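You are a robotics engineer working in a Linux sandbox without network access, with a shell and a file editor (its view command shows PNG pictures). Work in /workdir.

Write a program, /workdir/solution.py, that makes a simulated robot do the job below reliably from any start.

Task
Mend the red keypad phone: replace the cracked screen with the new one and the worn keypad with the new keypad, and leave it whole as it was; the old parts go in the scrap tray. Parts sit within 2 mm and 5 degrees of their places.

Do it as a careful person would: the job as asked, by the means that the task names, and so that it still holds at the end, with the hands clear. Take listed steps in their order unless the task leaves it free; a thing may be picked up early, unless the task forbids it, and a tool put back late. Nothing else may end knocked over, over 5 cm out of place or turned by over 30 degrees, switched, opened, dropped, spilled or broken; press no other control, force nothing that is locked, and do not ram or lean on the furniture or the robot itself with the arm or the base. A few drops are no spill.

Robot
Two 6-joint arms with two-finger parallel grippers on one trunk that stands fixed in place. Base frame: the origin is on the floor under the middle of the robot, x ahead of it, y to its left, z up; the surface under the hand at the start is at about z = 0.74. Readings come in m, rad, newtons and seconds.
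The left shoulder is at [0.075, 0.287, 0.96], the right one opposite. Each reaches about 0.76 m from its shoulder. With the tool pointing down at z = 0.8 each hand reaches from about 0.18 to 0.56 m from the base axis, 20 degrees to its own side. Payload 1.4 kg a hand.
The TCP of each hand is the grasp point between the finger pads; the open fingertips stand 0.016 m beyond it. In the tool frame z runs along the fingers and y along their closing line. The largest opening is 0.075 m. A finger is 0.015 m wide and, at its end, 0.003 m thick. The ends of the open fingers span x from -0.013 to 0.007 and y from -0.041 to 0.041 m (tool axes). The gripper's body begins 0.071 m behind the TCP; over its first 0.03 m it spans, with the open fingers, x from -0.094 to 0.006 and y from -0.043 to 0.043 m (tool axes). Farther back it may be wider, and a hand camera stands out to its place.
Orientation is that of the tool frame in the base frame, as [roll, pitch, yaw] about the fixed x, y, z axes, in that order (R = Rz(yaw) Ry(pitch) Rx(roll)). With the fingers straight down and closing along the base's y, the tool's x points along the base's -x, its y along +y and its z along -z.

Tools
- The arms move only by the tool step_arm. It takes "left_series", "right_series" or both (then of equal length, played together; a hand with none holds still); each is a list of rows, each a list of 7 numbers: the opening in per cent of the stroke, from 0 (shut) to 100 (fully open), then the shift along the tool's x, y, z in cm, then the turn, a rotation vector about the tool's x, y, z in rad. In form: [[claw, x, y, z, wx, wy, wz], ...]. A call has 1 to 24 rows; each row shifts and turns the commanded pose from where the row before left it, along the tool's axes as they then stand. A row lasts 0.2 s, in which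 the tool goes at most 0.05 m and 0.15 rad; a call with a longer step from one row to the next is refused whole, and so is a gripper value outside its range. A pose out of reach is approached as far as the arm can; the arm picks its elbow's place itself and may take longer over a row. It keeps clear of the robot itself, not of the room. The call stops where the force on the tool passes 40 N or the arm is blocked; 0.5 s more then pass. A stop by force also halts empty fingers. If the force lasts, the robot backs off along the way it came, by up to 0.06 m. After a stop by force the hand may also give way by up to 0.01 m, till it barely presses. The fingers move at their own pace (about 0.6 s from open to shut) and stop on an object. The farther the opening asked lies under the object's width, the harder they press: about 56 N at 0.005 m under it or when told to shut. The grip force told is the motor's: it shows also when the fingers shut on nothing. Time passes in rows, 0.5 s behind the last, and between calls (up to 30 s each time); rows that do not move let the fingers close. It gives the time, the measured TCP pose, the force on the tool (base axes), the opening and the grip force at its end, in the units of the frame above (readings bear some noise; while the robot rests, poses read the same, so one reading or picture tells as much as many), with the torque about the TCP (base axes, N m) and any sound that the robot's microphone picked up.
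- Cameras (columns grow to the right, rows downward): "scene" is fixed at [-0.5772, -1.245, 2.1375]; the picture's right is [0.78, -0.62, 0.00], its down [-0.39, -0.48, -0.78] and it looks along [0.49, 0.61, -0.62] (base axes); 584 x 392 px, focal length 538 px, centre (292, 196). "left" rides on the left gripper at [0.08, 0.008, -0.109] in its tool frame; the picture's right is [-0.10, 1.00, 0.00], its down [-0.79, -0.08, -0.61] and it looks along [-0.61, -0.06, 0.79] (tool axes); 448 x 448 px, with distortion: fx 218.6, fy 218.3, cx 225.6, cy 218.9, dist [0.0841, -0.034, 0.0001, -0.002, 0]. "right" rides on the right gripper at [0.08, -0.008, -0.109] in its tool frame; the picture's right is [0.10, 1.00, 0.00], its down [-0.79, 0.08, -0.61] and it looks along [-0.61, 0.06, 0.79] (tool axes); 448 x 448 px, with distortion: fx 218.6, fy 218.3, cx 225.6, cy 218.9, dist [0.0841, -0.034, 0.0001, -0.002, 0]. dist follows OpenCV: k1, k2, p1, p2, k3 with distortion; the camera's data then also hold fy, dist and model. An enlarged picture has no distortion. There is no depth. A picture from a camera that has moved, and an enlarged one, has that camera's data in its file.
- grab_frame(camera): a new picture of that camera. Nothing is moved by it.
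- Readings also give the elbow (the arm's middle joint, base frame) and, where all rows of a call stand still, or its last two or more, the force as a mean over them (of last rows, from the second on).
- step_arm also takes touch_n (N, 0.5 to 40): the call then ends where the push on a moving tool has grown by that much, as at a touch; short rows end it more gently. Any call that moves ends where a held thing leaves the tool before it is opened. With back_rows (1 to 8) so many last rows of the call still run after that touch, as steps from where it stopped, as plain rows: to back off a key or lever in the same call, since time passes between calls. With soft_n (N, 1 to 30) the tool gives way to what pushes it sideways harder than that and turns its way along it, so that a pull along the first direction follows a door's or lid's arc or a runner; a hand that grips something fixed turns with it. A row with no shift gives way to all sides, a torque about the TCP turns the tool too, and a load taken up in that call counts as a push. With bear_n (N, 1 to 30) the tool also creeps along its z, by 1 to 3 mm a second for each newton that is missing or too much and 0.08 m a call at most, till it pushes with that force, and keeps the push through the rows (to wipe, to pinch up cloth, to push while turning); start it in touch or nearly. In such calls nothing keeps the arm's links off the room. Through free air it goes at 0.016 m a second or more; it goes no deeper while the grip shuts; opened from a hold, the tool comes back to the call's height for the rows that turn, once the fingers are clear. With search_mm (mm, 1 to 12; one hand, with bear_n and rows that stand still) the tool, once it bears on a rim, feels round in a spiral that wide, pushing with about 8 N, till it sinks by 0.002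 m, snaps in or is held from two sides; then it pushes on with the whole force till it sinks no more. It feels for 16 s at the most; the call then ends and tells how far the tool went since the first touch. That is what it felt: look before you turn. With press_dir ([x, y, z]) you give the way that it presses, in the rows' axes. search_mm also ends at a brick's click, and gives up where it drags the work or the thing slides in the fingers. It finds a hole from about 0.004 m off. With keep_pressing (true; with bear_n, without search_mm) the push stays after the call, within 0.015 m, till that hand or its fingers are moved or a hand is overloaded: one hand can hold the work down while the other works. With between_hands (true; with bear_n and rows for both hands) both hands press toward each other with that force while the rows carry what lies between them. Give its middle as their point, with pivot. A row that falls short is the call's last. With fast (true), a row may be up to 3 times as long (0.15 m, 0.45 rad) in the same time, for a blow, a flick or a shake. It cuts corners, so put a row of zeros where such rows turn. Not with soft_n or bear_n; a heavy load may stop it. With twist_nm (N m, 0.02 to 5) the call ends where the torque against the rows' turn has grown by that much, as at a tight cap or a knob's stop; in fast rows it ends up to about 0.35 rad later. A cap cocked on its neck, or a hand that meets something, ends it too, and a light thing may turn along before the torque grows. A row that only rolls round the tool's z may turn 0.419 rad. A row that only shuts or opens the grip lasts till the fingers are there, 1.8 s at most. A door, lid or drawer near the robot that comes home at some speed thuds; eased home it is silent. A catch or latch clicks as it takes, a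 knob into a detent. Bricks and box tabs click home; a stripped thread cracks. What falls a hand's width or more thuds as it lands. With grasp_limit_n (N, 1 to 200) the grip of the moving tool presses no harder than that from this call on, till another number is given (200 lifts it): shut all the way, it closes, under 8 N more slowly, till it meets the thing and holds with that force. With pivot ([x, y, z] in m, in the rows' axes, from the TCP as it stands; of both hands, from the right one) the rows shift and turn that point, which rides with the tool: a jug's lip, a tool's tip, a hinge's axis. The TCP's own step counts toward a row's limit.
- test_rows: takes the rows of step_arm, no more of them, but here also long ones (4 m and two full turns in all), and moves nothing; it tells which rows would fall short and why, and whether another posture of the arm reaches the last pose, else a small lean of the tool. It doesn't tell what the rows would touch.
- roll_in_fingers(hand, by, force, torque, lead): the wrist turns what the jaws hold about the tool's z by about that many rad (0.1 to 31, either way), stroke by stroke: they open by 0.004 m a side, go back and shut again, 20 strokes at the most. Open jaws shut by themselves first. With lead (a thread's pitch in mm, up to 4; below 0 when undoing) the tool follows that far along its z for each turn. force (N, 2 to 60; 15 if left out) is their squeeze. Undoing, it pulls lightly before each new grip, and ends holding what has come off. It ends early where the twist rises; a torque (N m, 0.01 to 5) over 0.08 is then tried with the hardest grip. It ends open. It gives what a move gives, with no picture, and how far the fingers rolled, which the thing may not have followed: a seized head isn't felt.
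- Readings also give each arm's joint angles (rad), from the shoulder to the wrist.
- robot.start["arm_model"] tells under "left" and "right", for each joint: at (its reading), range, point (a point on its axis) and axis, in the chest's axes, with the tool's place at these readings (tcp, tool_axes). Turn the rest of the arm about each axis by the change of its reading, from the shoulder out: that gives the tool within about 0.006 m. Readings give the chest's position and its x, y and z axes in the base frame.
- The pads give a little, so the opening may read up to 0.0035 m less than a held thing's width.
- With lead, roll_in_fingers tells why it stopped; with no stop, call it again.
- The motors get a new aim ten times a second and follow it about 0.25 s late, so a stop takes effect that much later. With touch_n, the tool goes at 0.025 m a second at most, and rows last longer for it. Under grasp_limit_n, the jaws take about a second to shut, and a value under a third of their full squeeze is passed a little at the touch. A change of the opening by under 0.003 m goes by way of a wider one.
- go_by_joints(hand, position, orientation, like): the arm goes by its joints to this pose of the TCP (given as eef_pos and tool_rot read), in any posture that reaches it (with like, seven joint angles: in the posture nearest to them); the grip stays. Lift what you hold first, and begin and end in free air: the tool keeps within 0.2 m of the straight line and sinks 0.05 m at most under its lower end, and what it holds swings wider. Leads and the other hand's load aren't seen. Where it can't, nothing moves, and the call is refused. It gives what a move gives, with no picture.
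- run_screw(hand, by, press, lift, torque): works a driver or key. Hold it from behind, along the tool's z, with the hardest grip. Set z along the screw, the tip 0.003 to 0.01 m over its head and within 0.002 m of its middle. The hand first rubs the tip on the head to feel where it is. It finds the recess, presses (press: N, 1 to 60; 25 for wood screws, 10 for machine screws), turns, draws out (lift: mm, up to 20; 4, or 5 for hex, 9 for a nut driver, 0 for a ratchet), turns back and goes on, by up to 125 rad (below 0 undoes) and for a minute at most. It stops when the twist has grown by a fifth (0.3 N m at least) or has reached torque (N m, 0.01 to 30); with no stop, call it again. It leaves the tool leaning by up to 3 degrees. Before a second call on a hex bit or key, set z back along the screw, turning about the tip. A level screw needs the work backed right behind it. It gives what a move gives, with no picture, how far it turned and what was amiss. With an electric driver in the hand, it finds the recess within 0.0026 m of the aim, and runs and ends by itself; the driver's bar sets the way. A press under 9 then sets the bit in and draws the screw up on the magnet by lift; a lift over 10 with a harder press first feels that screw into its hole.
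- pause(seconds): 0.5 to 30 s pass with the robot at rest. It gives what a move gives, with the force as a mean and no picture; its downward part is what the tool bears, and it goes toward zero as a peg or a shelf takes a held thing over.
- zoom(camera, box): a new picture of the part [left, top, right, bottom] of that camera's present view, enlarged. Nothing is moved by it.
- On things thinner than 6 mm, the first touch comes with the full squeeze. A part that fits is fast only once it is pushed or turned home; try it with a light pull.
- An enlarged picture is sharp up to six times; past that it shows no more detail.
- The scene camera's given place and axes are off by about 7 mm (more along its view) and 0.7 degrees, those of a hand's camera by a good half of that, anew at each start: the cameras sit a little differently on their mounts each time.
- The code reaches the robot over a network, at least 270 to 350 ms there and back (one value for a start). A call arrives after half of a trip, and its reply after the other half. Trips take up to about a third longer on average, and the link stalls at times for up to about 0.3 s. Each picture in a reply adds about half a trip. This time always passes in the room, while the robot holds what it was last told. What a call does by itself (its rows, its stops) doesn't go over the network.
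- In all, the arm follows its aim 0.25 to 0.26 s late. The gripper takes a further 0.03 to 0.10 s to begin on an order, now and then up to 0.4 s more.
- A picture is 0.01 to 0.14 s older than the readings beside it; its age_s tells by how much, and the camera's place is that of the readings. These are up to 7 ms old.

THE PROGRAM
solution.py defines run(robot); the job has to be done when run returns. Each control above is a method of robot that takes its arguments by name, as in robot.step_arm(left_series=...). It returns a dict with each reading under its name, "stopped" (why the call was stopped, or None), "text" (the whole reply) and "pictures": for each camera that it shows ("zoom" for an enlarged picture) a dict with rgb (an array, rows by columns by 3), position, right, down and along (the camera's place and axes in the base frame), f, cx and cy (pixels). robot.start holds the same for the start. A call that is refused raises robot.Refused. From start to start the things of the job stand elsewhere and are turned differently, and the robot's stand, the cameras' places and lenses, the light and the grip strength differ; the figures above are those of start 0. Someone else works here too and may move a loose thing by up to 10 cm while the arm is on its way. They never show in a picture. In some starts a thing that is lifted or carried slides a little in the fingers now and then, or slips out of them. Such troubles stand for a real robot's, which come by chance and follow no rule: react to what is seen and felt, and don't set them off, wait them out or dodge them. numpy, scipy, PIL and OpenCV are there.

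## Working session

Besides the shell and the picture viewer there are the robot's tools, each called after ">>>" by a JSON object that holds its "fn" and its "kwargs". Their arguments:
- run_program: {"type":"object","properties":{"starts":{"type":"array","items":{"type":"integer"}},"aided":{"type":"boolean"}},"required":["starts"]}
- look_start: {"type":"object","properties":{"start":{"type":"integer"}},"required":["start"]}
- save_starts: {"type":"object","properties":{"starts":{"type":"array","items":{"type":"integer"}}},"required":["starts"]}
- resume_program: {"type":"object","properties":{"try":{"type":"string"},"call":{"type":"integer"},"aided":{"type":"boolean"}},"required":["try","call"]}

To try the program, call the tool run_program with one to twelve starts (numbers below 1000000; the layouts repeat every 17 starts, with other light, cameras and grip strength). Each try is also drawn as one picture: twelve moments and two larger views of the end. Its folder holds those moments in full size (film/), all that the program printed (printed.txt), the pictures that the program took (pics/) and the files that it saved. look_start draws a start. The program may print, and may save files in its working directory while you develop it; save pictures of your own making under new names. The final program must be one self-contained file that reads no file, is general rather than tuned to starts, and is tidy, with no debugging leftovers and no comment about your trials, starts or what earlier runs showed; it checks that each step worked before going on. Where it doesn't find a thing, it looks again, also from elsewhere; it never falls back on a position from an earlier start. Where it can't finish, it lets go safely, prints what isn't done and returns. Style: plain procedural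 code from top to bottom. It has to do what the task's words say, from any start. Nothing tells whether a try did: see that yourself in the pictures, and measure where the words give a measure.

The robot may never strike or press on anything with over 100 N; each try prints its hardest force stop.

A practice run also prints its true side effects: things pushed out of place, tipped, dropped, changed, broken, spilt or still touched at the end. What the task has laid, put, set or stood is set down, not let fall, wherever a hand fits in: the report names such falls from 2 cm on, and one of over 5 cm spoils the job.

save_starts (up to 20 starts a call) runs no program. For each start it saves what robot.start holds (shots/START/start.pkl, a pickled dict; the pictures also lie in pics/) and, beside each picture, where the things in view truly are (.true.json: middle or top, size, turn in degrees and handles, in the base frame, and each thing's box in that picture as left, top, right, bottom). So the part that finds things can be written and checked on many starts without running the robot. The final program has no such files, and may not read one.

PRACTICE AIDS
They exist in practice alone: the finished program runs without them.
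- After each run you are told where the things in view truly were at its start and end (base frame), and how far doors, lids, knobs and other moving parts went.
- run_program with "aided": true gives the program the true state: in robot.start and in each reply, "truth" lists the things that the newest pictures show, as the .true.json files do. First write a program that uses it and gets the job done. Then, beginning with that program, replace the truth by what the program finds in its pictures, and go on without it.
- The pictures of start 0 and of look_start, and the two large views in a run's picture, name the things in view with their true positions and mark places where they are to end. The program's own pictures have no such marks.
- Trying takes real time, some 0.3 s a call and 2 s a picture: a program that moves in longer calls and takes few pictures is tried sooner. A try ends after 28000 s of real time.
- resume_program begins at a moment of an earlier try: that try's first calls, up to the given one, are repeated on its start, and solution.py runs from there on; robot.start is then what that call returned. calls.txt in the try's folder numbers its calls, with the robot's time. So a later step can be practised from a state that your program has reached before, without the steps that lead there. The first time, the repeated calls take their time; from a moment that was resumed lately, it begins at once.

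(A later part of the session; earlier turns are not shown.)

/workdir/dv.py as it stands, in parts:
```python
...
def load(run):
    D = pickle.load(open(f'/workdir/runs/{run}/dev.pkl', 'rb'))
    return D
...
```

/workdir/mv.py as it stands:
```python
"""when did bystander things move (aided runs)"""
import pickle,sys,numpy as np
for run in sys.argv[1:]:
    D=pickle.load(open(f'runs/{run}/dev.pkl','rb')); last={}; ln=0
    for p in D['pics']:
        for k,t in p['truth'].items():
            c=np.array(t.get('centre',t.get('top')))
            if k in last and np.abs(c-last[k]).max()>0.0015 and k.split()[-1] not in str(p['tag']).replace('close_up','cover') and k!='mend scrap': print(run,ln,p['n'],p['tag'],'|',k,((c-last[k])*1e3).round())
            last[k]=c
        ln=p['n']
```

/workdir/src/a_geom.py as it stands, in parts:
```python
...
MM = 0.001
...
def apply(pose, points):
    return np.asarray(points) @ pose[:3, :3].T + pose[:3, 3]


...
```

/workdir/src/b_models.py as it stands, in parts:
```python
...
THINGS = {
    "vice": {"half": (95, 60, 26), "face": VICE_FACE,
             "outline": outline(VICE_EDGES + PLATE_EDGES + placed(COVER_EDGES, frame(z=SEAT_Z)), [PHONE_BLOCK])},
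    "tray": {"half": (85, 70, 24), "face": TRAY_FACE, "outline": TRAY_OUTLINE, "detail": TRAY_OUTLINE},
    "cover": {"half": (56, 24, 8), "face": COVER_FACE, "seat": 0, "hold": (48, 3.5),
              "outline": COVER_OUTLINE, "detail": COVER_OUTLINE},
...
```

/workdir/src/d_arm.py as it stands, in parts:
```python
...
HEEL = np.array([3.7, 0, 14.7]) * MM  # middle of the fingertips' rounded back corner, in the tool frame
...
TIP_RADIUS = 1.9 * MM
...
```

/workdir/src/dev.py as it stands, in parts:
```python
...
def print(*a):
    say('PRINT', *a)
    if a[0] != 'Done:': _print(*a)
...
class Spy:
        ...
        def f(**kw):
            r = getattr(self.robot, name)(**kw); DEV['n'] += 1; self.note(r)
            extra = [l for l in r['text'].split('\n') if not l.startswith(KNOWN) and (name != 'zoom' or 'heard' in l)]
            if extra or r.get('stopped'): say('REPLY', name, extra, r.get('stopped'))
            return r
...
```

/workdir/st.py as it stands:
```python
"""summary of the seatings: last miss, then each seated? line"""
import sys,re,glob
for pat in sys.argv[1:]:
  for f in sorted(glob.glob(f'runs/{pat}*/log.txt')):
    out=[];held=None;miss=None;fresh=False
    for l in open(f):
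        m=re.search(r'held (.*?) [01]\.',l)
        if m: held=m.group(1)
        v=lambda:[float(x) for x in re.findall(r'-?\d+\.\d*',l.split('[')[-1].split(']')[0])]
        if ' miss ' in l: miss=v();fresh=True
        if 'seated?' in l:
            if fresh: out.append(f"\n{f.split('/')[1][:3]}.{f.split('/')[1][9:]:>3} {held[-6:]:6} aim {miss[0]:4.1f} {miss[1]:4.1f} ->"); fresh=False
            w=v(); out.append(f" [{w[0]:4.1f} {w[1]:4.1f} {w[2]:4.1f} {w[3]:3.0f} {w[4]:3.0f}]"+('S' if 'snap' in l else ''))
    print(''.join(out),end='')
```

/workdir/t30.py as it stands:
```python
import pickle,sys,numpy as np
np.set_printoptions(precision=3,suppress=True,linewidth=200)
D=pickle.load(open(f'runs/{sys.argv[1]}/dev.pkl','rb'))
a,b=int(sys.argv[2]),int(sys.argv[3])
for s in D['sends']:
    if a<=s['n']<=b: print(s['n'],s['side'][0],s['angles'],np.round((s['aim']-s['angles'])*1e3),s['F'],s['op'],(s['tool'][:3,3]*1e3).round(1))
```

>>> {"fn": "run_program", "kwargs": {"starts": [2,3,4,6,7,10,25,28,29,32], "aided": true}}

```text
start 2: the program ran to its end; ended at 506 s after 305 calls; force stops 0; side effects: none; picture: runs/018_start2/film.png
truly, at the start (base frame, m): new screen middle [0.462, -0.196, 0.755], turned -59.0 degrees; new keypad middle [0.386, -0.242, 0.757], turned -59.0 degrees; keypad phone body middle [0.455, 0.01, 0.766], turned -90.0 degrees; red front cover middle [0.455, 0.01, 0.773], turned -90.0 degrees; cracked screen middle [0.481, 0.01, 0.772], turned -90.0 degrees; worn keypad middle [0.43, 0.01, 0.773], turned -90.0 degrees; mend scrap top [0.457, 0.285, 0.744], turned -81.0 degrees; phone vice middle [0.455, 0.01, 0.753], turned -90.0 degrees; spares board middle [0.421, -0.221, 0.746], turned -59.0 degrees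; scrap tray middle [0.457, 0.285, 0.752], turned -81.0 degrees
truly, at the end (base frame, m): new screen middle [0.325, 0.011, 0.742], turned -90.0 degrees; new keypad middle [0.386, -0.242, 0.757], turned -59.0 degrees; keypad phone body middle [0.455, 0.01, 0.766], turned -90.0 degrees; red front cover middle [0.444, 0.112, 0.744], turned -90.0 degrees; cracked screen middle [0.419, 0.278, 0.746], turned -81.0 degrees; worn keypad middle [0.477, 0.288, 0.748], turned -81.0 degrees; mend scrap top [0.457, 0.285, 0.744], turned -81.0 degrees; spares board middle [0.421, -0.221, 0.746], turned -59.0 degrees; scrap tray middle [0.457, 0.285, 0.752], turned -81.0 degrees; phone vice middle [0.455, 0.01, 0.753], turned -90.0 degrees
Trying again: the new screen does not go into its seat
Trying again: the new screen does not go into its seat
Trying again: the new screen does not go into its seat
Trying again: the new screen does not go into its seat
Trying again: the new screen does not go into its seat
Trying again: the new screen does not go into its seat
Trying again: the new screen does not go into its seat
Trying again: the new screen does not go into its seat
Not done: fit the new screen, fit the new keypad, click the cover on

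start 3: the program ran to its end; ended at 328 s after 180 calls; force stops 0; side effects: none; picture: runs/018_start3/film.png
truly, at the start (base frame, m): new screen middle [0.436, -0.145, 0.755], turned -77.0 degrees; new keypad middle [0.35, -0.165, 0.757], turned -77.0 degrees; keypad phone body middle [0.355, 0.06, 0.766], turned -90.0 degrees; red front cover middle [0.355, 0.06, 0.773], turned -90.0 degrees; cracked screen middle [0.381, 0.06, 0.772], turned -90.0 degrees; worn keypad middle [0.33, 0.06, 0.773], turned -90.0 degrees; mend scrap top [0.342, 0.339, 0.744], turned -72.0 degrees; spares board middle [0.389, -0.156, 0.746], turned -77.0 degrees; phone vice middle [0.355, 0.06, 0.753], turned -90.0 degrees; scrap tray middle [0.342, 0.339, 0.752], turned -72.0 degrees; leaflet middle [0.668, 0.022, 0.873], turned -93.0 degrees; green cloth middle [0.615, 0.388, 0.757], its own corners [[0.62, 0.496, 0.741], [0.656, 0.374, 0.748], [0.607, 0.335, 0.783], [0.536, 0.471, 0.741]], 35% lying open; orange cloth middle [0.619, -0.271, 0.757], its own corners [[0.602, -0.298, 0.741], [0.632, -0.361, 0.741], [0.639, -0.332, 0.767], [0.612, -0.285, 0.8]], 16% lying open
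truly, at the end (base frame, m): new screen middle [0.381, 0.06, 0.772], turned -90.0 degrees; new keypad middle [0.33, 0.06, 0.773], turned -90.0 degrees; keypad phone body middle [0.355, 0.06, 0.766], turned -90.0 degrees; red front cover middle [0.355, 0.06, 0.773], turned -90.0 degrees; cracked screen middle [0.301, 0.328, 0.746], turned -72.0 degrees; worn keypad middle [0.359, 0.344, 0.748], turned -72.0 degrees; mend scrap top [0.342, 0.339, 0.744], turned -72.0 degrees; scrap tray middle [0.342, 0.339, 0.752], turned -72.0 degrees; spares board middle [0.389, -0.156, 0.746], turned -77.0 degrees; phone vice middle [0.355, 0.06, 0.753], turned -90.0 degrees; green cloth middle [0.615, 0.388, 0.757], its own corners [[0.62, 0.496, 0.741], [0.656, 0.374, 0.748], [0.607, 0.335, 0.783], [0.536, 0.471, 0.741]], 35% lying open; orange cloth middle [0.619, -0.271, 0.757], its own corners [[0.602, -0.298, 0.741], [0.632, -0.361, 0.741], [0.639, -0.332, 0.767], [0.612, -0.285, 0.8]], 16% lying open
The phone is mended.

start 4: the program ran to its end; ended at 353 s after 201 calls; force stops 0; side effects: none; picture: runs/018_start4/film.png
truly, at the start (base frame, m): new screen middle [0.39, -0.216, 0.755], turned -106.0 degrees; new keypad middle [0.306, -0.192, 0.757], turned -106.0 degrees; keypad phone body middle [0.355, 0.01, 0.766], turned -90.0 degrees; red front cover middle [0.355, 0.01, 0.773], turned -90.0 degrees; cracked screen middle [0.381, 0.01, 0.772], turned -90.0 degrees; worn keypad middle [0.33, 0.01, 0.773], turned -90.0 degrees; mend scrap top [0.355, 0.328, 0.744], turned -114.0 degrees; phone vice middle [0.355, 0.01, 0.753], turned -90.0 degrees; spares board middle [0.344, -0.203, 0.746], turned -106.0 degrees; scrap tray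 middle [0.355, 0.328, 0.752], turned -114.0 degrees; green cloth middle [0.615, 0.338, 0.757], its own corners [[0.62, 0.446, 0.741], [0.656, 0.324, 0.748], [0.607, 0.285, 0.783], [0.536, 0.421, 0.741]], 35% lying open; orange cloth middle [0.619, -0.321, 0.757], its own corners [[0.601, -0.348, 0.741], [0.632, -0.411, 0.741], [0.639, -0.382, 0.767], [0.612, -0.335, 0.8]], 16% lying open; leaflet middle [0.709, -0.01, 0.873], turned -93.0 degrees
truly, at the end (base frame, m): new screen middle [0.38, 0.01, 0.772], turned -90.0 degrees; new keypad middle [0.329, 0.01, 0.773], turned -90.0 degrees; keypad phone body middle [0.355, 0.01, 0.766], turned -90.0 degrees; red front cover middle [0.355, 0.01, 0.773], turned -89.0 degrees; cracked screen middle [0.316, 0.348, 0.746], turned -114.0 degrees; worn keypad middle [0.372, 0.328, 0.748], turned -114.0 degrees; mend scrap top [0.355, 0.328, 0.744], turned -114.0 degrees; scrap tray middle [0.355, 0.328, 0.752], turned -114.0 degrees; spares board middle [0.344, -0.203, 0.746], turned -106.0 degrees; phone vice middle [0.355, 0.01, 0.753], turned -90.0 degrees; green cloth middle [0.615, 0.338, 0.757], its own corners [[0.62, 0.446, 0.741], [0.656, 0.324, 0.748], [0.607, 0.285, 0.783], [0.536, 0.421, 0.741]], 35% lying open; orange cloth middle [0.619, -0.321, 0.757], its own corners [[0.601, -0.348, 0.741], [0.632, -0.411, 0.741], [0.639, -0.382, 0.767], [0.612, -0.335, 0.8]], 16% lying open
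The phone is mended.

start 6: the program ran to its end; ended at 322 s after 192 calls; force stops 0; side effects: none; picture: runs/018_start6/film.png
truly, at the start (base frame, m): new screen middle [0.402, -0.228, 0.755], turned -106.0 degrees; new keypad middle [0.318, -0.203, 0.757], turned -106.0 degrees; keypad phone body middle [0.355, 0.01, 0.766], turned -90.0 degrees; red front cover middle [0.355, 0.01, 0.773], turned -90.0 degrees; cracked screen middle [0.381, 0.01, 0.772], turned -90.0 degrees; worn keypad middle [0.33, 0.01, 0.773], turned -90.0 degrees; mend scrap top [0.346, 0.322, 0.744], turned -106.0 degrees; phone vice middle [0.355, 0.01, 0.753], turned -90.0 degrees; spares board middle [0.356, -0.214, 0.746], turned -106.0 degrees; scrap tray middle [0.346, 0.322, 0.752], turned -106.0 degrees; leaflet middle [0.67, -0.014, 0.873], turned -94.0 degrees; green cloth middle [0.615, 0.338, 0.757], its own corners [[0.62, 0.446, 0.741], [0.656, 0.324, 0.748], [0.607, 0.285, 0.783], [0.536, 0.421, 0.741]], 35% lying open; orange cloth middle [0.619, -0.321, 0.757], its own corners [[0.601, -0.348, 0.741], [0.632, -0.411, 0.741], [0.639, -0.382, 0.767], [0.612, -0.335, 0.8]], 16% lying open
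truly, at the end (base frame, m): new screen middle [0.381, 0.01, 0.772], turned -90.0 degrees; new keypad middle [0.33, 0.01, 0.773], turned -90.0 degrees; keypad phone body middle [0.355, 0.01, 0.766], turned -90.0 degrees; red front cover middle [0.355, 0.01, 0.773], turned -90.0 degrees; cracked screen middle [0.306, 0.336, 0.746], turned -106.0 degrees; worn keypad middle [0.362, 0.319, 0.748], turned -106.0 degrees; mend scrap top [0.346, 0.322, 0.744], turned -106.0 degrees; scrap tray middle [0.346, 0.322, 0.752], turned -106.0 degrees; spares board middle [0.356, -0.214, 0.746], turned -106.0 degrees; phone vice middle [0.355, 0.01, 0.753], turned -90.0 degrees; green cloth middle [0.615, 0.338, 0.757], its own corners [[0.62, 0.446, 0.741], [0.656, 0.324, 0.748], [0.607, 0.285, 0.783], [0.536, 0.421, 0.741]], 35% lying open; orange cloth middle [0.619, -0.321, 0.757], its own corners [[0.601, -0.348, 0.741], [0.632, -0.411, 0.741], [0.639, -0.382, 0.767], [0.612, -0.335, 0.8]], 16% lying open
The phone is mended.

start 7: the program ran to its end; ended at 441 s after 261 calls; force stops 0; side effects: none; picture: runs/018_start7/film.png
truly, at the start (base frame, m): new screen middle [0.443, -0.276, 0.755], turned -76.0 degrees; new keypad middle [0.358, -0.298, 0.757], turned -76.0 degrees; keypad phone body middle [0.455, -0.04, 0.766], turned -90.0 degrees; red front cover middle [0.455, -0.04, 0.773], turned -90.0 degrees; cracked screen middle [0.48, -0.04, 0.772], turned -90.0 degrees; worn keypad middle [0.429, -0.04, 0.773], turned -90.0 degrees; mend scrap top [0.454, 0.24, 0.744], turned -98.0 degrees; spares board middle [0.396, -0.288, 0.746], turned -76.0 degrees; phone vice middle [0.455, -0.04, 0.753], turned -90.0 degrees; scrap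 tray middle [0.454, 0.24, 0.752], turned -98.0 degrees; orange cloth middle [0.719, -0.371, 0.757], its own corners [[0.701, -0.398, 0.741], [0.732, -0.461, 0.741], [0.739, -0.432, 0.767], [0.712, -0.385, 0.8]], 16% lying open
truly, at the end (base frame, m): new screen middle [0.48, -0.04, 0.772], turned -90.0 degrees; new keypad middle [0.429, -0.04, 0.773], turned -90.0 degrees; keypad phone body middle [0.455, -0.04, 0.766], turned -90.0 degrees; red front cover middle [0.455, -0.04, 0.773], turned -90.0 degrees; cracked screen middle [0.415, 0.247, 0.746], turned -98.0 degrees; worn keypad middle [0.473, 0.241, 0.748], turned -98.0 degrees; mend scrap top [0.454, 0.24, 0.744], turned -98.0 degrees; spares board middle [0.397, -0.288, 0.746], turned -76.0 degrees; scrap tray middle [0.454, 0.24, 0.752], turned -98.0 degrees; phone vice middle [0.455, -0.04, 0.753], turned -90.0 degrees
Trying again: the fingers do not get round the cracked screen
The phone is mended.

start 10: the program ran to its end; ended at 346 s after 193 calls; force stops 0; side effects: none; picture: runs/018_start10/film.png
truly, at the start (base frame, m): new screen middle [0.422, -0.287, 0.755], turned -116.0 degrees; new keypad middle [0.343, -0.249, 0.757], turned -116.0 degrees; keypad phone body middle [0.355, -0.09, 0.766], turned -90.0 degrees; red front cover middle [0.355, -0.09, 0.773], turned -90.0 degrees; cracked screen middle [0.38, -0.09, 0.772], turned -90.0 degrees; worn keypad middle [0.329, -0.09, 0.773], turned -90.0 degrees; mend scrap top [0.355, 0.19, 0.744], turned -60.0 degrees; spares board middle [0.379, -0.267, 0.746], turned -116.0 degrees; phone vice middle [0.355, -0.09, 0.753], turned -90.0 degrees; scrap tray middle [0.355, 0.19, 0.752], turned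 -60.0 degrees; leaflet middle [0.626, -0.119, 0.873], turned -87.0 degrees; orange cloth middle [0.619, -0.421, 0.757], its own corners [[0.601, -0.448, 0.741], [0.632, -0.511, 0.741], [0.639, -0.482, 0.767], [0.612, -0.435, 0.8]], 16% lying open; green cloth middle [0.615, 0.238, 0.757], its own corners [[0.62, 0.346, 0.741], [0.656, 0.224, 0.748], [0.607, 0.185, 0.783], [0.536, 0.321, 0.741]], 35% lying open
truly, at the end (base frame, m): new screen middle [0.38, -0.09, 0.772], turned -90.0 degrees; new keypad middle [0.329, -0.09, 0.773], turned -90.0 degrees; keypad phone body middle [0.355, -0.09, 0.766], turned -90.0 degrees; red front cover middle [0.355, -0.09, 0.773], turned -90.0 degrees; cracked screen middle [0.317, 0.17, 0.746], turned -60.0 degrees; worn keypad middle [0.369, 0.199, 0.748], turned -59.0 degrees; mend scrap top [0.355, 0.19, 0.744], turned -60.0 degrees; spares board middle [0.379, -0.266, 0.746], turned -116.0 degrees; scrap tray middle [0.355, 0.19, 0.752], turned -60.0 degrees; phone vice middle [0.355, -0.09, 0.753], turned -90.0 degrees; orange cloth middle [0.619, -0.421, 0.757], its own corners [[0.601, -0.448, 0.741], [0.632, -0.511, 0.741], [0.639, -0.482, 0.767], [0.612, -0.435, 0.8]], 16% lying open; green cloth middle [0.615, 0.238, 0.757], its own corners [[0.62, 0.346, 0.741], [0.656, 0.224, 0.748], [0.607, 0.185, 0.783], [0.536, 0.321, 0.741]], 35% lying open; leaflet middle [0.626, -0.119, 0.873], turned -87.0 degrees
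The phone is mended.

start 25: the program ran to its end; ended at 207 s after 115 calls; force stops 0; side effects: none; picture: runs/018_start25/film.png
truly, at the start (base frame, m): new screen middle [0.563, -0.121, 0.755], turned -97.0 degrees; new keypad middle [0.476, -0.11, 0.757], turned -97.0 degrees; keypad phone body middle [0.505, 0.06, 0.766], turned -90.0 degrees; red front cover middle [0.505, 0.06, 0.773], turned -90.0 degrees; cracked screen middle [0.531, 0.06, 0.772], turned -90.0 degrees; worn keypad middle [0.48, 0.06, 0.773], turned -90.0 degrees; mend scrap top [0.497, 0.365, 0.744], turned -69.0 degrees; scrap tray middle [0.497, 0.365, 0.752], turned -69.0 degrees; phone vice middle [0.505, 0.06, 0.753], turned -90.0 degrees; spares board middle [0.515, -0.115, 0.746], turned -97.0 degrees
truly, at the end (base frame, m): new screen middle [0.531, 0.06, 0.772], turned -90.0 degrees; new keypad middle [0.476, -0.11, 0.757], turned -97.0 degrees; keypad phone body middle [0.505, 0.06, 0.766], turned -90.0 degrees; red front cover middle [0.492, 0.164, 0.744], turned -90.0 degrees; cracked screen middle [0.46, 0.351, 0.746], turned -69.0 degrees; worn keypad middle [0.519, 0.372, 0.748], turned -69.0 degrees; mend scrap top [0.497, 0.365, 0.744], turned -69.0 degrees; phone vice middle [0.505, 0.06, 0.753], turned -90.0 degrees; spares board middle [0.515, -0.115, 0.746], turned -97.0 degrees; leaflet middle [0.801, 0.056, 0.873], turned -86.0 degrees; scrap tray middle [0.497, 0.365, 0.752], turned -69.0 degrees; green cloth middle [0.765, 0.388, 0.757], its own corners [[0.77, 0.497, 0.741], [0.806, 0.374, 0.748], [0.757, 0.335, 0.783], [0.686, 0.471, 0.741]], 35% lying open; orange cloth middle [0.769, -0.271, 0.757], its own corners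 [[0.752, -0.298, 0.741], [0.782, -0.361, 0.741], [0.789, -0.332, 0.767], [0.762, -0.284, 0.8]], 16% lying open
Trying again: the right hand does not reach [0.53, 0.059, 0.846]
Trying again: the right hand does not reach [0.532, 0.061, 0.846]
Trying again: the right hand does not reach [0.531, 0.06, 0.846]
Trying again: the right hand does not reach [0.531, 0.06, 0.846]
Trying again: the right hand does not reach [0.53, 0.06, 0.846]
Trying again: the right hand does not reach [0.53, 0.06, 0.846]
Trying again: the right hand does not reach [0.53, 0.06, 0.846]
Trying again: the right hand does not reach [0.529, 0.059, 0.846]
Trying again: the right hand does not reach [0.529, 0.059, 0.846]
Trying again: the right hand does not reach [0.527, 0.058, 0.846]
Trying again: the right hand does not reach [0.528, 0.058, 0.846]
Trying again: the right hand does not reach [0.527, 0.058, 0.846]
Trying again: the right hand does not reach [0.527, 0.058, 0.846]
Trying again: the right hand does not reach [0.527, 0.058, 0.846]
Trying again: the right hand does not reach [0.527, 0.058, 0.846]
Trying again: the right hand does not reach [0.527, 0.058, 0.846]
Not done: fit the new keypad, click the cover on

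start 28: the program ran to its end; ended at 337 s after 201 calls; force stops 0; side effects: none; picture: runs/018_start28/film.png
truly, at the start (base frame, m): new screen middle [0.492, -0.088, 0.755], turned -59.0 degrees; new keypad middle [0.417, -0.133, 0.757], turned -59.0 degrees; keypad phone body middle [0.455, 0.11, 0.766], turned -90.0 degrees; red front cover middle [0.455, 0.11, 0.773], turned -90.0 degrees; cracked screen middle [0.481, 0.11, 0.772], turned -90.0 degrees; worn keypad middle [0.43, 0.11, 0.773], turned -90.0 degrees; mend scrap top [0.441, 0.424, 0.744], turned -90.0 degrees; spares board middle [0.451, -0.113, 0.746], turned -59.0 degrees; phone vice middle [0.455, 0.11, 0.753], turned -90.0 degrees; scrap tray middle [0.441, 0.424, 0.752], turned -90.0 degrees
truly, at the end (base frame, m): new screen middle [0.481, 0.11, 0.772], turned -89.0 degrees; new keypad middle [0.43, 0.11, 0.773], turned -90.0 degrees; keypad phone body middle [0.455, 0.11, 0.766], turned -90.0 degrees; red front cover middle [0.455, 0.11, 0.773], turned -90.0 degrees; cracked screen middle [0.399, 0.423, 0.746], turned -89.0 degrees; worn keypad middle [0.46, 0.422, 0.748], turned -89.0 degrees; mend scrap top [0.441, 0.424, 0.744], turned -90.0 degrees; scrap tray middle [0.441, 0.424, 0.752], turned -90.0 degrees; spares board middle [0.451, -0.113, 0.746], turned -59.0 degrees; phone vice middle [0.455, 0.11, 0.753], turned -90.0 degrees
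The phone is mended.

start 29: the program ran to its end; ended at 333 s after 197 calls; force stops 0; side effects: none; picture: runs/018_start29/film.png
truly, at the start (base frame, m): new screen middle [0.438, -0.082, 0.755], turned -106.0 degrees; new keypad middle [0.354, -0.058, 0.757], turned -106.0 degrees; keypad phone body middle [0.455, 0.11, 0.766], turned -90.0 degrees; red front cover middle [0.455, 0.11, 0.773], turned -90.0 degrees; cracked screen middle [0.481, 0.11, 0.772], turned -90.0 degrees; worn keypad middle [0.43, 0.11, 0.773], turned -90.0 degrees; mend scrap top [0.458, 0.386, 0.744], turned -91.0 degrees; spares board middle [0.392, -0.069, 0.746], turned -106.0 degrees; phone vice middle [0.455, 0.11, 0.753], turned -90.0 degrees; scrap tray middle [0.458, 0.386, 0.752], turned -91.0 degrees; leaflet middle [0.691, 0.101, 0.873], turned -85.0 degrees
truly, at the end (base frame, m): new screen middle [0.48, 0.11, 0.772], turned -90.0 degrees; new keypad middle [0.429, 0.11, 0.774], turned -90.0 degrees; keypad phone body middle [0.455, 0.11, 0.766], turned -90.0 degrees; red front cover middle [0.455, 0.11, 0.773], turned -90.0 degrees; cracked screen middle [0.418, 0.393, 0.746], turned -92.0 degrees; worn keypad middle [0.477, 0.392, 0.748], turned -92.0 degrees; mend scrap top [0.459, 0.39, 0.744], turned -92.0 degrees; scrap tray middle [0.459, 0.39, 0.752], turned -92.0 degrees; phone vice middle [0.455, 0.11, 0.753], turned -90.0 degrees; spares board middle [0.392, -0.069, 0.746], turned -106.0 degrees
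The phone is mended.

start 32: the program ran to its end; ended at 330 s after 191 calls; force stops 0; side effects: none; picture: runs/018_start32/film.png
truly, at the start (base frame, m): new screen middle [0.36, -0.285, 0.755], turned -98.0 degrees; new keypad middle [0.273, -0.273, 0.757], turned -98.0 degrees; keypad phone body middle [0.355, -0.04, 0.766], turned -90.0 degrees; red front cover middle [0.355, -0.04, 0.773], turned -90.0 degrees; cracked screen middle [0.38, -0.04, 0.772], turned -90.0 degrees; worn keypad middle [0.329, -0.04, 0.773], turned -90.0 degrees; mend scrap top [0.356, 0.276, 0.744], turned -120.0 degrees; phone vice middle [0.355, -0.04, 0.753], turned -90.0 degrees; spares board middle [0.313, -0.279, 0.746], turned -98.0 degrees; scrap tray middle [0.356, 0.276, 0.752], turned -120.0 degrees; leaflet middle [0.663, -0.064, 0.873], turned -89.0 degrees
truly, at the end (base frame, m): new screen middle [0.381, -0.04, 0.772], turned -90.0 degrees; new keypad middle [0.329, -0.04, 0.773], turned -90.0 degrees; keypad phone body middle [0.355, -0.04, 0.766], turned -90.0 degrees; red front cover middle [0.355, -0.04, 0.773], turned -90.0 degrees; cracked screen middle [0.32, 0.296, 0.746], turned -120.0 degrees; worn keypad middle [0.371, 0.263, 0.748], turned -120.0 degrees; mend scrap top [0.357, 0.278, 0.744], turned -120.0 degrees; spares board middle [0.313, -0.279, 0.746], turned -98.0 degrees; scrap tray middle [0.357, 0.278, 0.752], turned -120.0 degrees; phone vice middle [0.355, -0.04, 0.753], turned -90.0 degrees; green cloth middle [0.615, 0.288, 0.757], its own corners [[0.62, 0.396, 0.741], [0.656, 0.274, 0.748], [0.607, 0.235, 0.783], [0.536, 0.371, 0.741]], 35% lying open; orange cloth middle [0.619, -0.371, 0.757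], its own corners [[0.601, -0.398, 0.741], [0.632, -0.461, 0.741], [0.639, -0.432, 0.767], [0.612, -0.385, 0.8]], 16% lying open
The phone is mended.
```

```bash
cd /workdir
cat > sts <<'EOF'
#!/bin/bash
python3 st.py "$@" | awk 'NF{k=$0; sub(/^[0-9]+\. *[0-9]+ +/,"",k); print substr(k,1,6) "|" $0}' | sort -s -t'|' -k1,1 | cut -d'|' -f2 | cut -c1-170
EOF
chmod +x sts; ./sts 018; python3 t33.py 018 | tail -3; python3 dv.py 018_start2 1 1 x | cut -c1-900
```

```text
018. 10 cover  aim  0.2  0.5 -> [-0.1 -0.7  0.4  -3   8] [ 0.4 -0.0  0.6   5 -11] [-0.7 -0.3 -0.8   3  -9]S
018. 28 cover  aim  0.5 -0.3 -> [ 0.3 -0.1  0.6   8  12] [-0.2  0.0  0.2   1 -13] [-1.0 -0.4 -0.9  -2 -11]S
018. 29 cover  aim  0.0 -0.2 -> [ 0.0  0.3  0.6  12   7] [-0.1  0.1  0.5   8 -10] [-0.9  0.0 -0.7  13  -9]S
018.  3 cover  aim  0.1  0.1 -> [-0.5 -0.1  0.2  -0   8] [ 0.5 -0.3  0.4   1 -12] [-0.9 -0.2 -0.8  -0  -9]S
018. 32 cover  aim -0.4  0.4 -> [ 0.7 -0.5  0.6   6  11] [ 0.5 -0.4  0.7   5  -4] [-0.8 -0.1 -0.7   3  -8]S
018.  4 cover  aim  0.6 -0.3 -> [-0.1 -0.1  0.7  10   4] [ 0.1 -0.3  0.5   3 -11] [-0.7 -0.3 -0.7  12  -9]S
018.  6 cover  aim -0.3 -0.0 -> [ 0.2  0.2  0.5  12   8] [ 0.3  0.1  0.5   5 -11] [-1.0 -0.1 -1.0   2 -11]S
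018.  7 cover  aim  0.4  0.3 -> [ 4.6 -1.6  3.7  -6  -6] [-3.4  2.8  2.3  10   9] [ 0.9  0.0  0.8   3 -17] [ 0.2 -0.5 -0.1   7 -13] [-0.9 -0.5 -1.2   8 -16]S
018. 10 keypad aim -0.2 -0.0 -> [ 0.2 -0.1  0.7  -6   9] [-0.2 -0.2  0.2  -4 -11]
018. 28 keypad aim  0.3 -0.3 -> [ 1.8  0.4  1.5  -0  -1] [ 0.1 -0.5  0.5  -3  -1] [-0.4 -0.2 -0.1  -4  -9]
018. 29 keypad aim  0.3  0.2 -> [-0.2  0.0  0.7  -2  11] [-0.4  0.0  0.6   2   8]
018.  3 keypad aim  0.3  0.2 -> [-0.1 -0.2  0.7  -6   2] [-0.3 -0.3  0.5  -7   3]
018. 32 keypad aim  0.2  0.1 -> [-0.2 -0.2  0.7  -3  -1] [-0.2 -0.1  0.4 -16  -9]
018.  4 keypad aim  0.0  0.4 -> [ 0.5 -0.3  0.9  -6   5] [-0.2 -0.4  0.0  -2 -13]
018.  6 keypad aim  0.4  0.4 -> [ 0.2 -0.5  0.8  -9  -3] [-0.2 -0.2  0.1  -3 -13]
018.  7 keypad aim  0.5  0.1 -> [-0.1 -0.1  0.7  -1   6] [-0.3 -0.4  0.0  -3 -13]
018. 10 screen aim  0.3  0.4 -> [-0.1 -0.3  0.6  -5   6] [-0.2 -0.3  0.7  -1   3]
018.  2 screen aim  0.0 -0.5 -> [ 1.0  0.3  1.6  -6   7] [ 1.4 -0.8  1.4 -12   3] [ 1.4 -0.6  1.4 -10   4]
018.  2 screen aim  0.3 -0.4 -> [ 1.4  0.6  1.5  -7   9] [ 1.2  0.1  1.3 -10   8] [ 1.2  0.1  1.3 -11   7]
018.  2 screen aim -0.3 -0.0 -> [ 1.7  0.2  1.5  -8  10] [ 1.5  0.2  1.4  -6  11] [ 1.5  0.2  1.4  -5  12]
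018.  2 screen aim  0.1 -0.0 -> [ 2.1  0.7  1.6  -1   4] [ 1.3  0.3  1.4  -8   2] [ 1.3  0.2  1.3 -10   1]
018.  2 screen aim -0.2 -0.5 -> [ 1.7  0.5  1.5  -1  12] [ 1.5 -0.2  1.4  -3  12] [ 1.5 -0.2  1.5   1  14]
018.  2 screen aim -0.2 -0.3 -> [ 3.4  1.0  2.9  -3   5] [ 0.4 -0.7  1.5  -8  11] [ 1.1 -0.3  1.4  -6   9]
018.  2 screen aim -0.0 -0.3 -> [ 4.8  1.4  3.4   6  -2] [ 0.5 -0.8  1.6  -4   5] [ 2.3  0.6  1.7   4  -1]
018.  2 screen aim -0.2  0.6 -> [ 1.7 -0.5  1.5  -6  -0] [ 1.4 -0.3  1.4  -6  -0] [ 1.5 -0.3  1.4  -4   1]
018. 25 screen aim -0.1 -0.3 -> [ 0.5  0.2  0.4   2   4] [ 0.2  0.2  0.3   1   4]
018. 28 screen aim -0.2 -0.3 -> [ 2.9  0.4  1.2 -11  -2] [ 0.7 -0.0  0.5 -10   0] [ 0.0 -0.1  0.2  -0   2]
018. 29 screen aim  0.0 -0.3 -> [ 0.6  0.3  1.1  -2  13] [-0.1  0.1  0.5  -0   2]
018.  3 screen aim -0.1  0.1 -> [ 0.4  0.1  0.6   2   5] [ 0.4  0.1  0.6  -1   3]
018. 32 screen aim  0.0 -0.2 -> [ 0.9  0.2  1.2  -6   8] [ 0.5 -0.3  0.7 -10   7] [ 0.3 -0.3  0.4  -1   0]
018.  4 screen aim  0.0  0.3 -> [ 0.4 -0.2  0.9 -10   1] [ 0.1 -0.2  0.6  -1   2]
018.  6 screen aim  0.1  0.2 -> [ 0.6 -0.0  0.7   3   8] [ 0.5  0.0  0.7   0   2]
018.  7 screen aim -0.3 -0.4 -> [ 0.1 -0.2  0.8  -9   5] [-0.0 -0.3  0.5   1   2]
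new screen [-0.39  0.06  0.47  0.1 ] [0.16 0.15 0.12 0.3 ]
new keypad [-0.11  0.03 -0.02  0.12] [0.11 0.14 0.19 0.33]
cover [-0.1  -0.05 -0.77  0.88] [0.15 0.12 0.18 0.33]
[(2, 'survey'), (4, 'survey'), (6, 'survey'), (9, 'survey'), (11, 'survey'), (14, 'survey'), (16, 'park cover'), (18, 'park cover'), (19, 'park cover'), (21, 'park cover'), (23, 'park cover'), (25, 'park cover'), (27, 'park cover'), (29, 'park cover'), (31, 'park cover'), (34, 'park cover'), (36, 'park cover'), (40, 'park cover'), (42, 'scrap worn keypad'), (43, 'scrap worn keypad'), (45, 'scrap worn keypad'), (47, 'scrap worn keypad'), (49, 'scrap worn keypad'), (52, 'scrap worn keypad'), (54, 'scrap worn keypad'), (56, 'scrap worn keypad'), (60, 'scrap worn keypad'), (62, 'scrap cracked screen'), (63, 'scrap cracked screen'), (65, 'scrap cracked screen'), (67, 'scrap cracked screen'), (70, 'scrap cracked screen'), (72, 'scrap cracked screen'), (74, 'scrap cracked screen'), (78, 'scrap cracked screen'), (81, 'fit_in new screen'), (83, 'fit_in new screen'), (85, 'fit_in new screen'), (87
```

```bash
cd /workdir && cat > t34.py <<'EOF'
from dv import *
for pat in sys.argv[1:]:
  for run in sorted(glob.glob(f'runs/{pat}*')):
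    D=load(run[5:]); out=[]; last=None
    for p in D['pics']:
        tag=str(p['tag']); name={'park cover':'cover','scrap worn keypad':'worn keypad','scrap cracked screen':'cracked screen','fit_in new screen':'new screen','fit_in new keypad':'new keypad','close_up':'cover'}.get(tag)
        if not name or not p.get('fits') or abs(p['opening']/MM-THINGS[name]['hold'][0])>3: last=None; continue
        n=len(THINGS[name]['detail']['at'])
        hs=[f for f in p['fits'] if len(f['model']['at'])==n]
        if hs and last!=tag:
            last=tag; T=inv(hs[-1]['pose'])@p['tool']; w=p['opening']/2
            z=apply(T,[HEEL+(0,w,0),HEEL-(0,w,0)])[:,2]-TIP_RADIUS; out.append(f"{name[:5]} {z[0]*1e3:4.1f} {z[1]*1e3:4.1f}")
    print(run[9:].ljust(8),' | '.join(out))
EOF
python3 t34.py 017 018; ./pr 018_start2 81 110; python3 - <<'EOF'
import pickle
D=pickle.load(open('/workdir/runs/018_start2/dev.pkl','rb'))
for p in D['pics']:
    if 98<=p['n']<=110: t=p['truth']['new screen']; print(p['n'],t['centre'],t['foot_top_z'],p['truth']['keypad phone body']['foot_top_z'])
EOF
```

```text
start0   cover  2.9  3.0 | worn   2.3  2.2 | crack  1.4  1.4 | new s  0.5  0.5 | new k  2.5  2.4 | cover  3.8  3.7
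start1   cover  2.8  2.8 | worn   3.3  2.9 | crack  1.5  0.8 | new s  0.7 -0.5 | new k  3.0  3.0 | cover  2.9  2.8
start14  cover  2.8  2.8 | worn   2.9  2.8 | crack  0.4  0.3 | new s  0.6  0.6 | new k  3.4  3.2 | cover  3.7  3.8
start16  cover  5.9  5.4 | worn   2.0  1.7 | crack  0.7  0.5 | new s  0.5 -0.0 | new s  1.3  1.3 | new s  0.3  0.6 | new k  2.4  2.1 | cover  2.3  2.6
start5   cover  3.1  3.0 | worn   2.7  2.5 | crack  0.5  0.4 | new s  0.8  0.3 | new k  2.7  2.7 | cover  3.0  2.7
start9   cover  4.2  4.2 | worn   1.9  1.6 | crack  0.7  0.6 | new s  1.1  0.5 | new k  1.8  2.0 | cover  3.0  3.0
start10  cover  3.4  3.2 | worn   2.0  2.0 | crack  1.3  1.3 | new s  1.5  1.2 | new k  3.7  3.6 | cover  3.2  3.2
start2   cover  2.6  2.6 | worn   2.5  2.4 | crack  1.8  1.8 | new s  0.6 -0.7
start25  cover  4.0  3.9 | worn   2.2  2.0 | crack  1.7  1.7 | new s  1.6  1.7
start28  cover  3.5  3.4 | worn   2.7  2.5 | crack  1.2  1.1 | new s  1.2  0.9 | new k  3.2  3.2 | cover  3.3  3.1
start29  cover  3.0  3.0 | worn   1.9  1.9 | crack  0.4  0.5 | new s  1.8  1.6 | new k  2.6  3.0 | cover  3.6  3.6
start3   cover  3.8  3.7 | worn   3.2  3.4 | crack  1.2  1.2 | new s  1.7  1.6 | new k  2.5  2.6 | cover  3.1  2.9
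start32  cover  3.2  3.2 | worn   3.0  2.9 | crack  0.7  0.5 | new s  1.4  0.5 | new k  3.3  2.8 | cover  3.4  3.3
start4   cover  3.8  3.5 | worn   3.4  3.0 | crack  1.3  1.4 | new s  1.6  0.7 | new k  2.8  3.0 | cover  3.0  2.7
start6   cover  2.6  2.5 | worn   2.0  2.0 | crack  0.8  0.6 | new s  0.4  0.4 | new k  3.5  3.7 | cover  3.1  3.1
start7   cover  3.2  3.4 | worn   2.3  2.4 | crack  1.8  1.9 | new s  0.3  1.3 | new k  2.5  2.1 | cover  3.3  3.1
[81 161s] look_around new screen right [ 456. -206.7 740. ] 0.151 [ 9.2 7.6 5.9 -27.3 -14. 534.4]
[81 161s] choose new screen right 15 0
[83 167s] sight new screen 1.0 [ -2.3 5.2 3.5 -16.3 21.2 1.2]
[83 167s] miss [ -2.9 3.9 -25.3 -21. 22.8 -5.4]
[85 170s] sight new screen 1.0 [-0.3 0.1 0.2 -3.3 -0.7 -0.1]
[85 170s] miss [ 0.1 0.3 -15. -3.1 1.9 3.2]
[87 174s] sight new screen 1.0 [ 0.4 0.4 -0.2 0.9 -1.2 1.2]
[87 174s] miss [ 0.2 1.5 -0.9 2.9 -2.3 0.8]
[89 176s] sight new screen 1.0 [-0.5 1.2 0.1 2.7 0.6 1.5]
[89 176s] miss [ 0.3 1.5 0.6 3.2 -3.3 0.6]
[92 181s] held new screen 1.0 [ 0.8 -1. 0.6 -30.5 -19. 3.3]
[92 181s] picked new screen 0.0349
[94 187s] held new screen 1.0 [-0. -0. 0. -0.1 0.3 -0.1]
[95 187s] phone 0.92 [ -0.7 2. -1. -22.5 2.4 3.7]
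[97 191s] held new screen 1.0 [ 0. 0. -0. 0.4 0. 0.1]
[98 191s] phone 0.81 [-0. 0.2 0.3 5. -5.4 0.2]
[98 191s] miss [ 2.5 1.7 -0.7 9.5 -14.3 -0.7]
[100 194s] held new screen 1.0 [ 0. -0. -0. -0.1 -0.1 -0.2]
[101 194s] phone 0.96 [ 0.4 0.1 0.1 -0.7 -0.8 -1. ]
[101 194s] miss [-1.8 -1.5 -2.2 -0.6 -2.6 -1.3]
[103 198s] held new screen 1.0 [-0. -0. 0. -0.1 -0. -0.1]
[104 198s] phone 0.82 [-0.1 0.3 0.3 2.3 -0.2 1. ]
[104 198s] miss [-1. -1.1 0.5 2.3 -2.8 -0.6]
[106 201s] held new screen 1.0 [-0. -0. 0. 0.1 0.1 0.1]
[107 201s] phone 0.81 [-0.3 -0.3 -0. -2.1 0.8 1.8]
[107 201s] miss [ 0. -0.5 0.9 3.7 -6.1 -1. ]
[108 205s] send right 8 heel [476.6 13.3 771.5] lag [ 1.3 18.3 1.9 8.6 9.7 -6.8] F [-4.6, -4.5, 1.0] op 0.0349 28.3
[109 205s] held new screen 1.0 [ 0. 0. -0. 0.2 -0.1 -0.1]
[110 205s] phone 0.83 [-0.3 -0.1 -0.9 0.3 1.1 0. ]
[110 205s] >>> seated? [ 1. 0.3 1.6 -5.8 7.1 1.5] 
98 [0.479, 0.009, 0.776] [0.773, 0.779] [0.76, 0.771]
100 [0.484, 0.012, 0.777] [0.775, 0.78] [0.76, 0.771]
101 [0.484, 0.012, 0.777] [0.775, 0.78] [0.76, 0.771]
103 [0.482, 0.011, 0.775] [0.772, 0.777] [0.76, 0.771]
104 [0.482, 0.011, 0.775] [0.772, 0.777] [0.76, 0.771]
106 [0.481, 0.011, 0.774] [0.772, 0.777] [0.76, 0.771]
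107 [0.481, 0.011, 0.774] [0.772, 0.777] [0.76, 0.771]
109 [0.48, 0.01, 0.773] [0.77, 0.775] [0.76, 0.771]
110 [0.48, 0.01, 0.773] [0.77, 0.775] [0.76, 0.771]
```

```bash
cd /workdir && ./pr 018_start7 55 115 | grep -v sight; python3 t30.py 018_start7 64 100
```

```text
[56 109s] miss [ 0.3 -0.5 0.2 4.4 -6.4 -4.2]
[59 114s] held worn keypad 0.99 [-0. 0.5 0.3 0.2 -0.3 -1.7]
[59 114s] picked worn keypad 0.035
[63 125s] held worn keypad 0.97 [-0.1 0. 0.1 1.7 1.2 3.1]
[64 129s] set down worn keypad [-0.5 -0.2 0.1 1.4 3.6 -4.6]
[67 133s] PRINT Done: scrap the worn keypad
[67 133s] choose cracked screen left 20 0
[69 138s] phone 0.99 [ 1.2 -1.1 -0.9 -2.3 -4.5 1.2]
[70 138s] miss [ 4.7 0.1 -25.6 -7.1 -17.1 4.7]
[72 142s] miss [ 2.3 1.1 -13.9 0.2 -3.2 3.8]
[74 145s] miss [-0.9 3.4 -7.8 11.8 11.5 3.3]
[76 148s] miss [-0.6 -0.1 -2.8 -4.4 11.3 -0.6]
[78 150s] miss [ 0.8 -0.9 2.4 -4.7 7.6 -0.6]
[80 153s] miss [ 0.7 -0.9 2.5 -4.4 7.8 -0.5]
[82 155s] miss [ 0.6 -0.9 2.5 -4. 7.2 -0.4]
[84 158s] miss [ 0.5 -0.9 2.5 -3.5 7.1 -0.6]
[86 160s] miss [ 0.4 -0.9 2.5 -3.3 7. -0.6]
[88 163s] miss [ 0.8 -0.5 2.6 -0.7 5. 0.5]
[90 165s] miss [-0.4 0.3 -1.9 0.5 6.4 0.3]
[92 168s] miss [-0.4 0.2 -1.7 0.4 6.2 -0.1]
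[94 170s] miss [ 1.4 -0.9 1.7 -0.7 0.4 -6.3]
[96 173s] miss [ 1.3 -0.9 1.8 -1.3 0.3 -2.8]
[97 175s] PRINT Trying again: the fingers do not get round the cracked screen
[98 178s] choose cracked screen left 20 0
[100 181s] phone 1.0 [ 0.1 0.1 -0.3 -2.5 0.7 1.9]
[101 181s] miss [ -1.3 1.4 -32.3 3.9 3.8 -0.8]
[103 185s] miss [ 1.7 -1. -9. -5.9 -8.8 -1.1]
[105 188s] miss [-1.7 1.6 -4.3 6.1 6.1 -1. ]
[107 190s] miss [ 0.3 -0. 0.9 2.4 0.8 -1. ]
[109 193s] miss [ 0.2 -0.2 0.9 0.6 1.3 4.2]
[111 196s] miss [-3.1 2.2 -2.7 9.2 12. 4.5]
[113 198s] miss [ 0. 0. -0.8 2.2 0.1 -1.7]
64 l [0.135 0.826 1.542 0.643 1.549 0.007] [  3.  10.   1. -21. -12.  -2.] [2.3, 0.6, 2.2] 0.035 [472.2 243.9 760.4]
65 l [0.135 0.826 1.543 0.639 1.549 0.007] [  3.  10.  -0. -18. -12.  -2.] [2.5, -0.5, 1.2] 0.0488 [472.4 243.8 760.1]
66 l [0.136 0.768 1.527 0.725 1.549 0.008] [  2. -25. -23.   7. -11.  -2.] [-0.3, -0.1, -1.7] 0.0488 [468.  243.9 787.3]
68 l [0.696 1.14  0.721 1.047 1.759 0.675] [-0. -1. -7. -1. 15.  4.] [-0.2, 0.1, 0.4] 0.0502 [473.2 -35.8 812.5]
71 l [0.692 1.134 0.778 0.979 1.762 0.677] [ -3. -25. -10.  -9.  12.   3.] [3.6, -3.3, -1.7] 0.0502 [476.2 -34.5 802.4]
73 l [0.692 1.135 0.805 0.933 1.765 0.677] [ -7.  20. -10.  -6.  11.   2.] [-0.3, -0.1, 0.7] 0.0502 [478.7 -36.6 795.3]
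75 l [0.692 1.143 0.811 0.931 1.777 0.676] [ -6.  19. -15.  -3.   9.   3.] [-1.8, 0.7, 1.6] 0.0502 [478.7 -33.5 790. ]
77 l [0.691 1.142 0.83  0.913 1.772 0.677] [ -6.  20. -16.  -2.  -8.   2.] [2.4, -2.0, 1.1] 0.0502 [477.6 -33.2 785.8]
79 l [0.691 1.143 0.829 0.915 1.772 0.675] [ -6.  18. -19.  -4.  -8. -10.] [-6.6, 3.9, -0.1] 0.0502 [477.1 -32.9 785. ]
81 l [0.691 1.144 0.829 0.915 1.771 0.675] [ -6.  18. -23.  11.  -7. -10.] [-5.4, 4.5, -0.3] 0.0502 [477.1 -32.8 784.8]
83 l [0.691 1.145 0.827 0.916 1.77  0.675] [ -5.  17. -26.  13.  -6. -10.] [-6.1, 4.0, 0.6] 0.0502 [477.2 -32.9 784.9]
85 l [0.69  1.143 0.829 0.915 1.77  0.675] [ -5.  18. -32.  17.  -7. -10.] [0.4, 0.0, 1.5] 0.0502 [477.2 -32.7 785.1]
87 l [0.69  1.145 0.827 0.916 1.766 0.675] [ -5.  17. -33.  19.  -8. -10.] [-2.3, 2.0, -0.5] 0.0502 [477.  -33.3 785. ]
89 l [0.69  1.145 0.81  0.931 1.766 0.675] [ -5.  17. -21.   8.  -8. -10.] [-0.8, 0.6, 0.8] 0.0502 [478.  -33.9 789.3]
91 l [0.69  1.147 0.808 0.931 1.766 0.675] [ -5.  15.  -6. -10.  -8. -10.] [-2.4, 2.3, 0.9] 0.0502 [478.1 -34.1 788.8]
93 l [0.69  1.145 0.822 0.925 1.766 0.684] [ -5.  17. -20.  -4.  -8.   6.] [-1.9, 1.9, -0.1] 0.0502 [476.4 -33.3 785.9]
95 l [0.69  1.145 0.822 0.924 1.765 0.678] [ -5.  17. -31.  -3.  -7.  -8.] [0.4, 0.0, 0.7] 0.0502 [476.5 -33.1 786.1]
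97 l [0.69  1.146 0.82  0.923 1.764 0.674] [ -4.  15. -32.  -2.  -6.  -8.] [-1.7, 2.3, 1.5] 0.0502 [477.  -33.2 785.9]
98 l [0.69  1.124 0.791 0.974 1.765 0.672] [ -4. -19. -40.  18.  -7.  -7.] [4.9, -3.5, -0.5] 0.0502 [476.6 -32.8 804.2]
99 l [0.691 1.135 0.707 1.044 1.763 0.677] [ -5.  11. -19.   7.  -9.   3.] [-5.4, 4.5, -0.1] 0.0502 [478.4 -35.6 819.7]
```

```bash
cd /workdir && cat > t35.py <<'EOF'
import pickle,glob,numpy as np
np.set_printoptions(precision=1,suppress=True,linewidth=200)
rows=[]
for run in sorted(glob.glob('runs/01[78]*')):
    if run.endswith('017_start16'): continue
    D=pickle.load(open(run+'/dev.pkl','rb'))
    S={'left':[s for s in D['sends'] if s['side']=='left'],'right':[s for s in D['sends'] if s['side']=='right']}
    for f in D['follows']:
        prev=[s for s in S[f['side']] if s['n']<f['n']]
        if not prev: continue
        rows.append(dict(f,run=run[5:],before=prev[-1]['angles'],aim0=prev[-1]['aim']))
pickle.dump(rows,open('follows.pkl','wb'))
import matplotlib; 
EOF
python3 t35.py 2>&1 | tail -1; cat > t36.py <<'EOF'
import pickle,numpy as np,cv2
np.set_printoptions(precision=1,suppress=True,linewidth=200)
rows=[r for r in pickle.load(open('follows.pkl','rb')) if r['free']]
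keys=sorted({(r['run'],r['side']) for r in rows})
for j in range(6):
    for w in (-1,1):
        for lab,cond in (('long',lambda r:r['rows']>1),('nudge',lambda r:r['rows']==1)):
            R=[r for r in rows if r['way'][j]==w and cond(r)]
            mv=np.array([abs(r['angles'][j]-r['before'][j])>.0025 for r in R]); n0=len(R)
            R=[r for r,m in zip(R,mv) if m]
            if len(R)<20: continue
            y=np.array([r['aim'][j]-r['angles'][j] for r in R])*1e3
            q=np.array([r['angles'] for r in R]); a=np.sin(q[:,1]); b=np.sin(q[:,1]+q[:,2]-.24)
            X=np.c_[np.ones(len(R)),a-.7,b-.85,q[:,2]-1.4]
            c=np.linalg.lstsq(X,y,rcond=None)[0]; res=y-X@c
            k=np.array([keys.index((r['run'],r['side'])) for r in R]); m=np.array([res[k==i].mean() if (k==i).any() else 0 for i in range(len(keys))])
            print(j,w,lab.ljust(5),len(R),'/',n0,'mean %.1f sd %.1f'%(y.mean(),y.std()),c,'res %.1f perhand %.1f rest %.1f'%(res.std(),m.std(),(res-m[k]).std()))
EOF
python3 t36.py
```

```text
ModuleNotFoundError: No module named 'matplotlib'
0 -1 long  250 / 267 mean -7.1 sd 2.5 [-6.4 -2.9 -9.7 -2.9] res 2.5 perhand 1.3 rest 2.2
0 1 long  247 / 288 mean 7.3 sd 2.2 [6.6 0.8 8.5 2.4] res 2.2 perhand 1.2 rest 1.8
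1 -1 long  204 / 205 mean -30.5 sd 10.1 [-37.5 -28.8 -18.6  -7.1] res 4.0 perhand 2.3 rest 3.3
1 -1 nudge 22 / 39 mean -37.9 sd 5.9 [-37.6   5.8 -11.6  11.9] res 3.0 perhand 1.5 rest 2.1
1 1 long  488 / 493 mean 25.6 sd 5.3 [25.5 21.4 28.8  6.9] res 3.9 perhand 1.9 rest 3.4
1 1 nudge 42 / 66 mean 26.1 sd 4.5 [26.8 -7.2 14.5 -9.3] res 2.8 perhand 2.2 rest 1.8
2 -1 long  293 / 300 mean -20.0 sd 7.7 [-16.4 -22.8 -59.9 -20.4] res 7.5 perhand 3.7 rest 6.7
2 -1 nudge 27 / 47 mean -18.3 sd 13.1 [-33.3 348.2  16.6  98.3] res 11.5 perhand 1.9 rest 11.2
2 1 long  384 / 394 mean 13.8 sd 6.8 [ 8.6 26.5 67.  27.4] res 6.3 perhand 3.8 rest 5.2
2 1 nudge 38 / 47 mean 7.7 sd 11.8 [-17.3 173.  465.8 146.5] res 9.6 perhand 6.8 rest 5.3
3 -1 long  363 / 365 mean -22.3 sd 5.3 [-20.2 -19.4 -31.2 -15.9] res 5.2 perhand 3.1 rest 4.2
3 -1 nudge 75 / 96 mean -20.0 sd 5.4 [-15.8 -39.8 -73.4 -32. ] res 4.8 perhand 3.8 rest 3.6
3 1 long  327 / 330 mean 20.2 sd 5.7 [17.4 19.8 46.4 17.7] res 5.5 perhand 2.7 rest 4.8
3 1 nudge 41 / 60 mean 17.8 sd 6.0 [ 21.7  -4.7 -86.9 -14.7] res 5.8 perhand 1.9 rest 5.3
4 -1 long  256 / 272 mean -17.9 sd 3.1 [-17.5   1.8  -2.1   0.5] res 3.0 perhand 2.4 rest 2.1
4 -1 nudge 48 / 60 mean -17.4 sd 3.0 [-18.1  15.   -0.4   1.6] res 2.8 perhand 2.4 rest 1.2
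4 1 long  255 / 284 mean 18.9 sd 2.8 [18.8 -2.4  1.7 -1.4] res 2.8 perhand 2.1 rest 1.9
4 1 nudge 41 / 56 mean 18.9 sd 3.1 [  22.5   58.1 -104.1    2.3] res 2.3 perhand 1.9 rest 1.2
5 -1 long  242 / 269 mean -14.2 sd 3.6 [-14.1   7.7   8.4   5.1] res 3.5 perhand 2.3 rest 2.6
5 -1 nudge 37 / 52 mean -13.6 sd 3.4 [-17.9 -73.2 117.5  -6.9] res 2.4 perhand 1.6 rest 1.6
5 1 long  259 / 287 mean 14.2 sd 3.0 [13.1  1.1 13.5  3.5] res 2.9 perhand 2.1 rest 2.2
5 1 nudge 60 / 71 mean 14.3 sd 2.7 [12.5 28.3 26.2 17.8] res 2.4 perhand 1.9 rest 1.3
```

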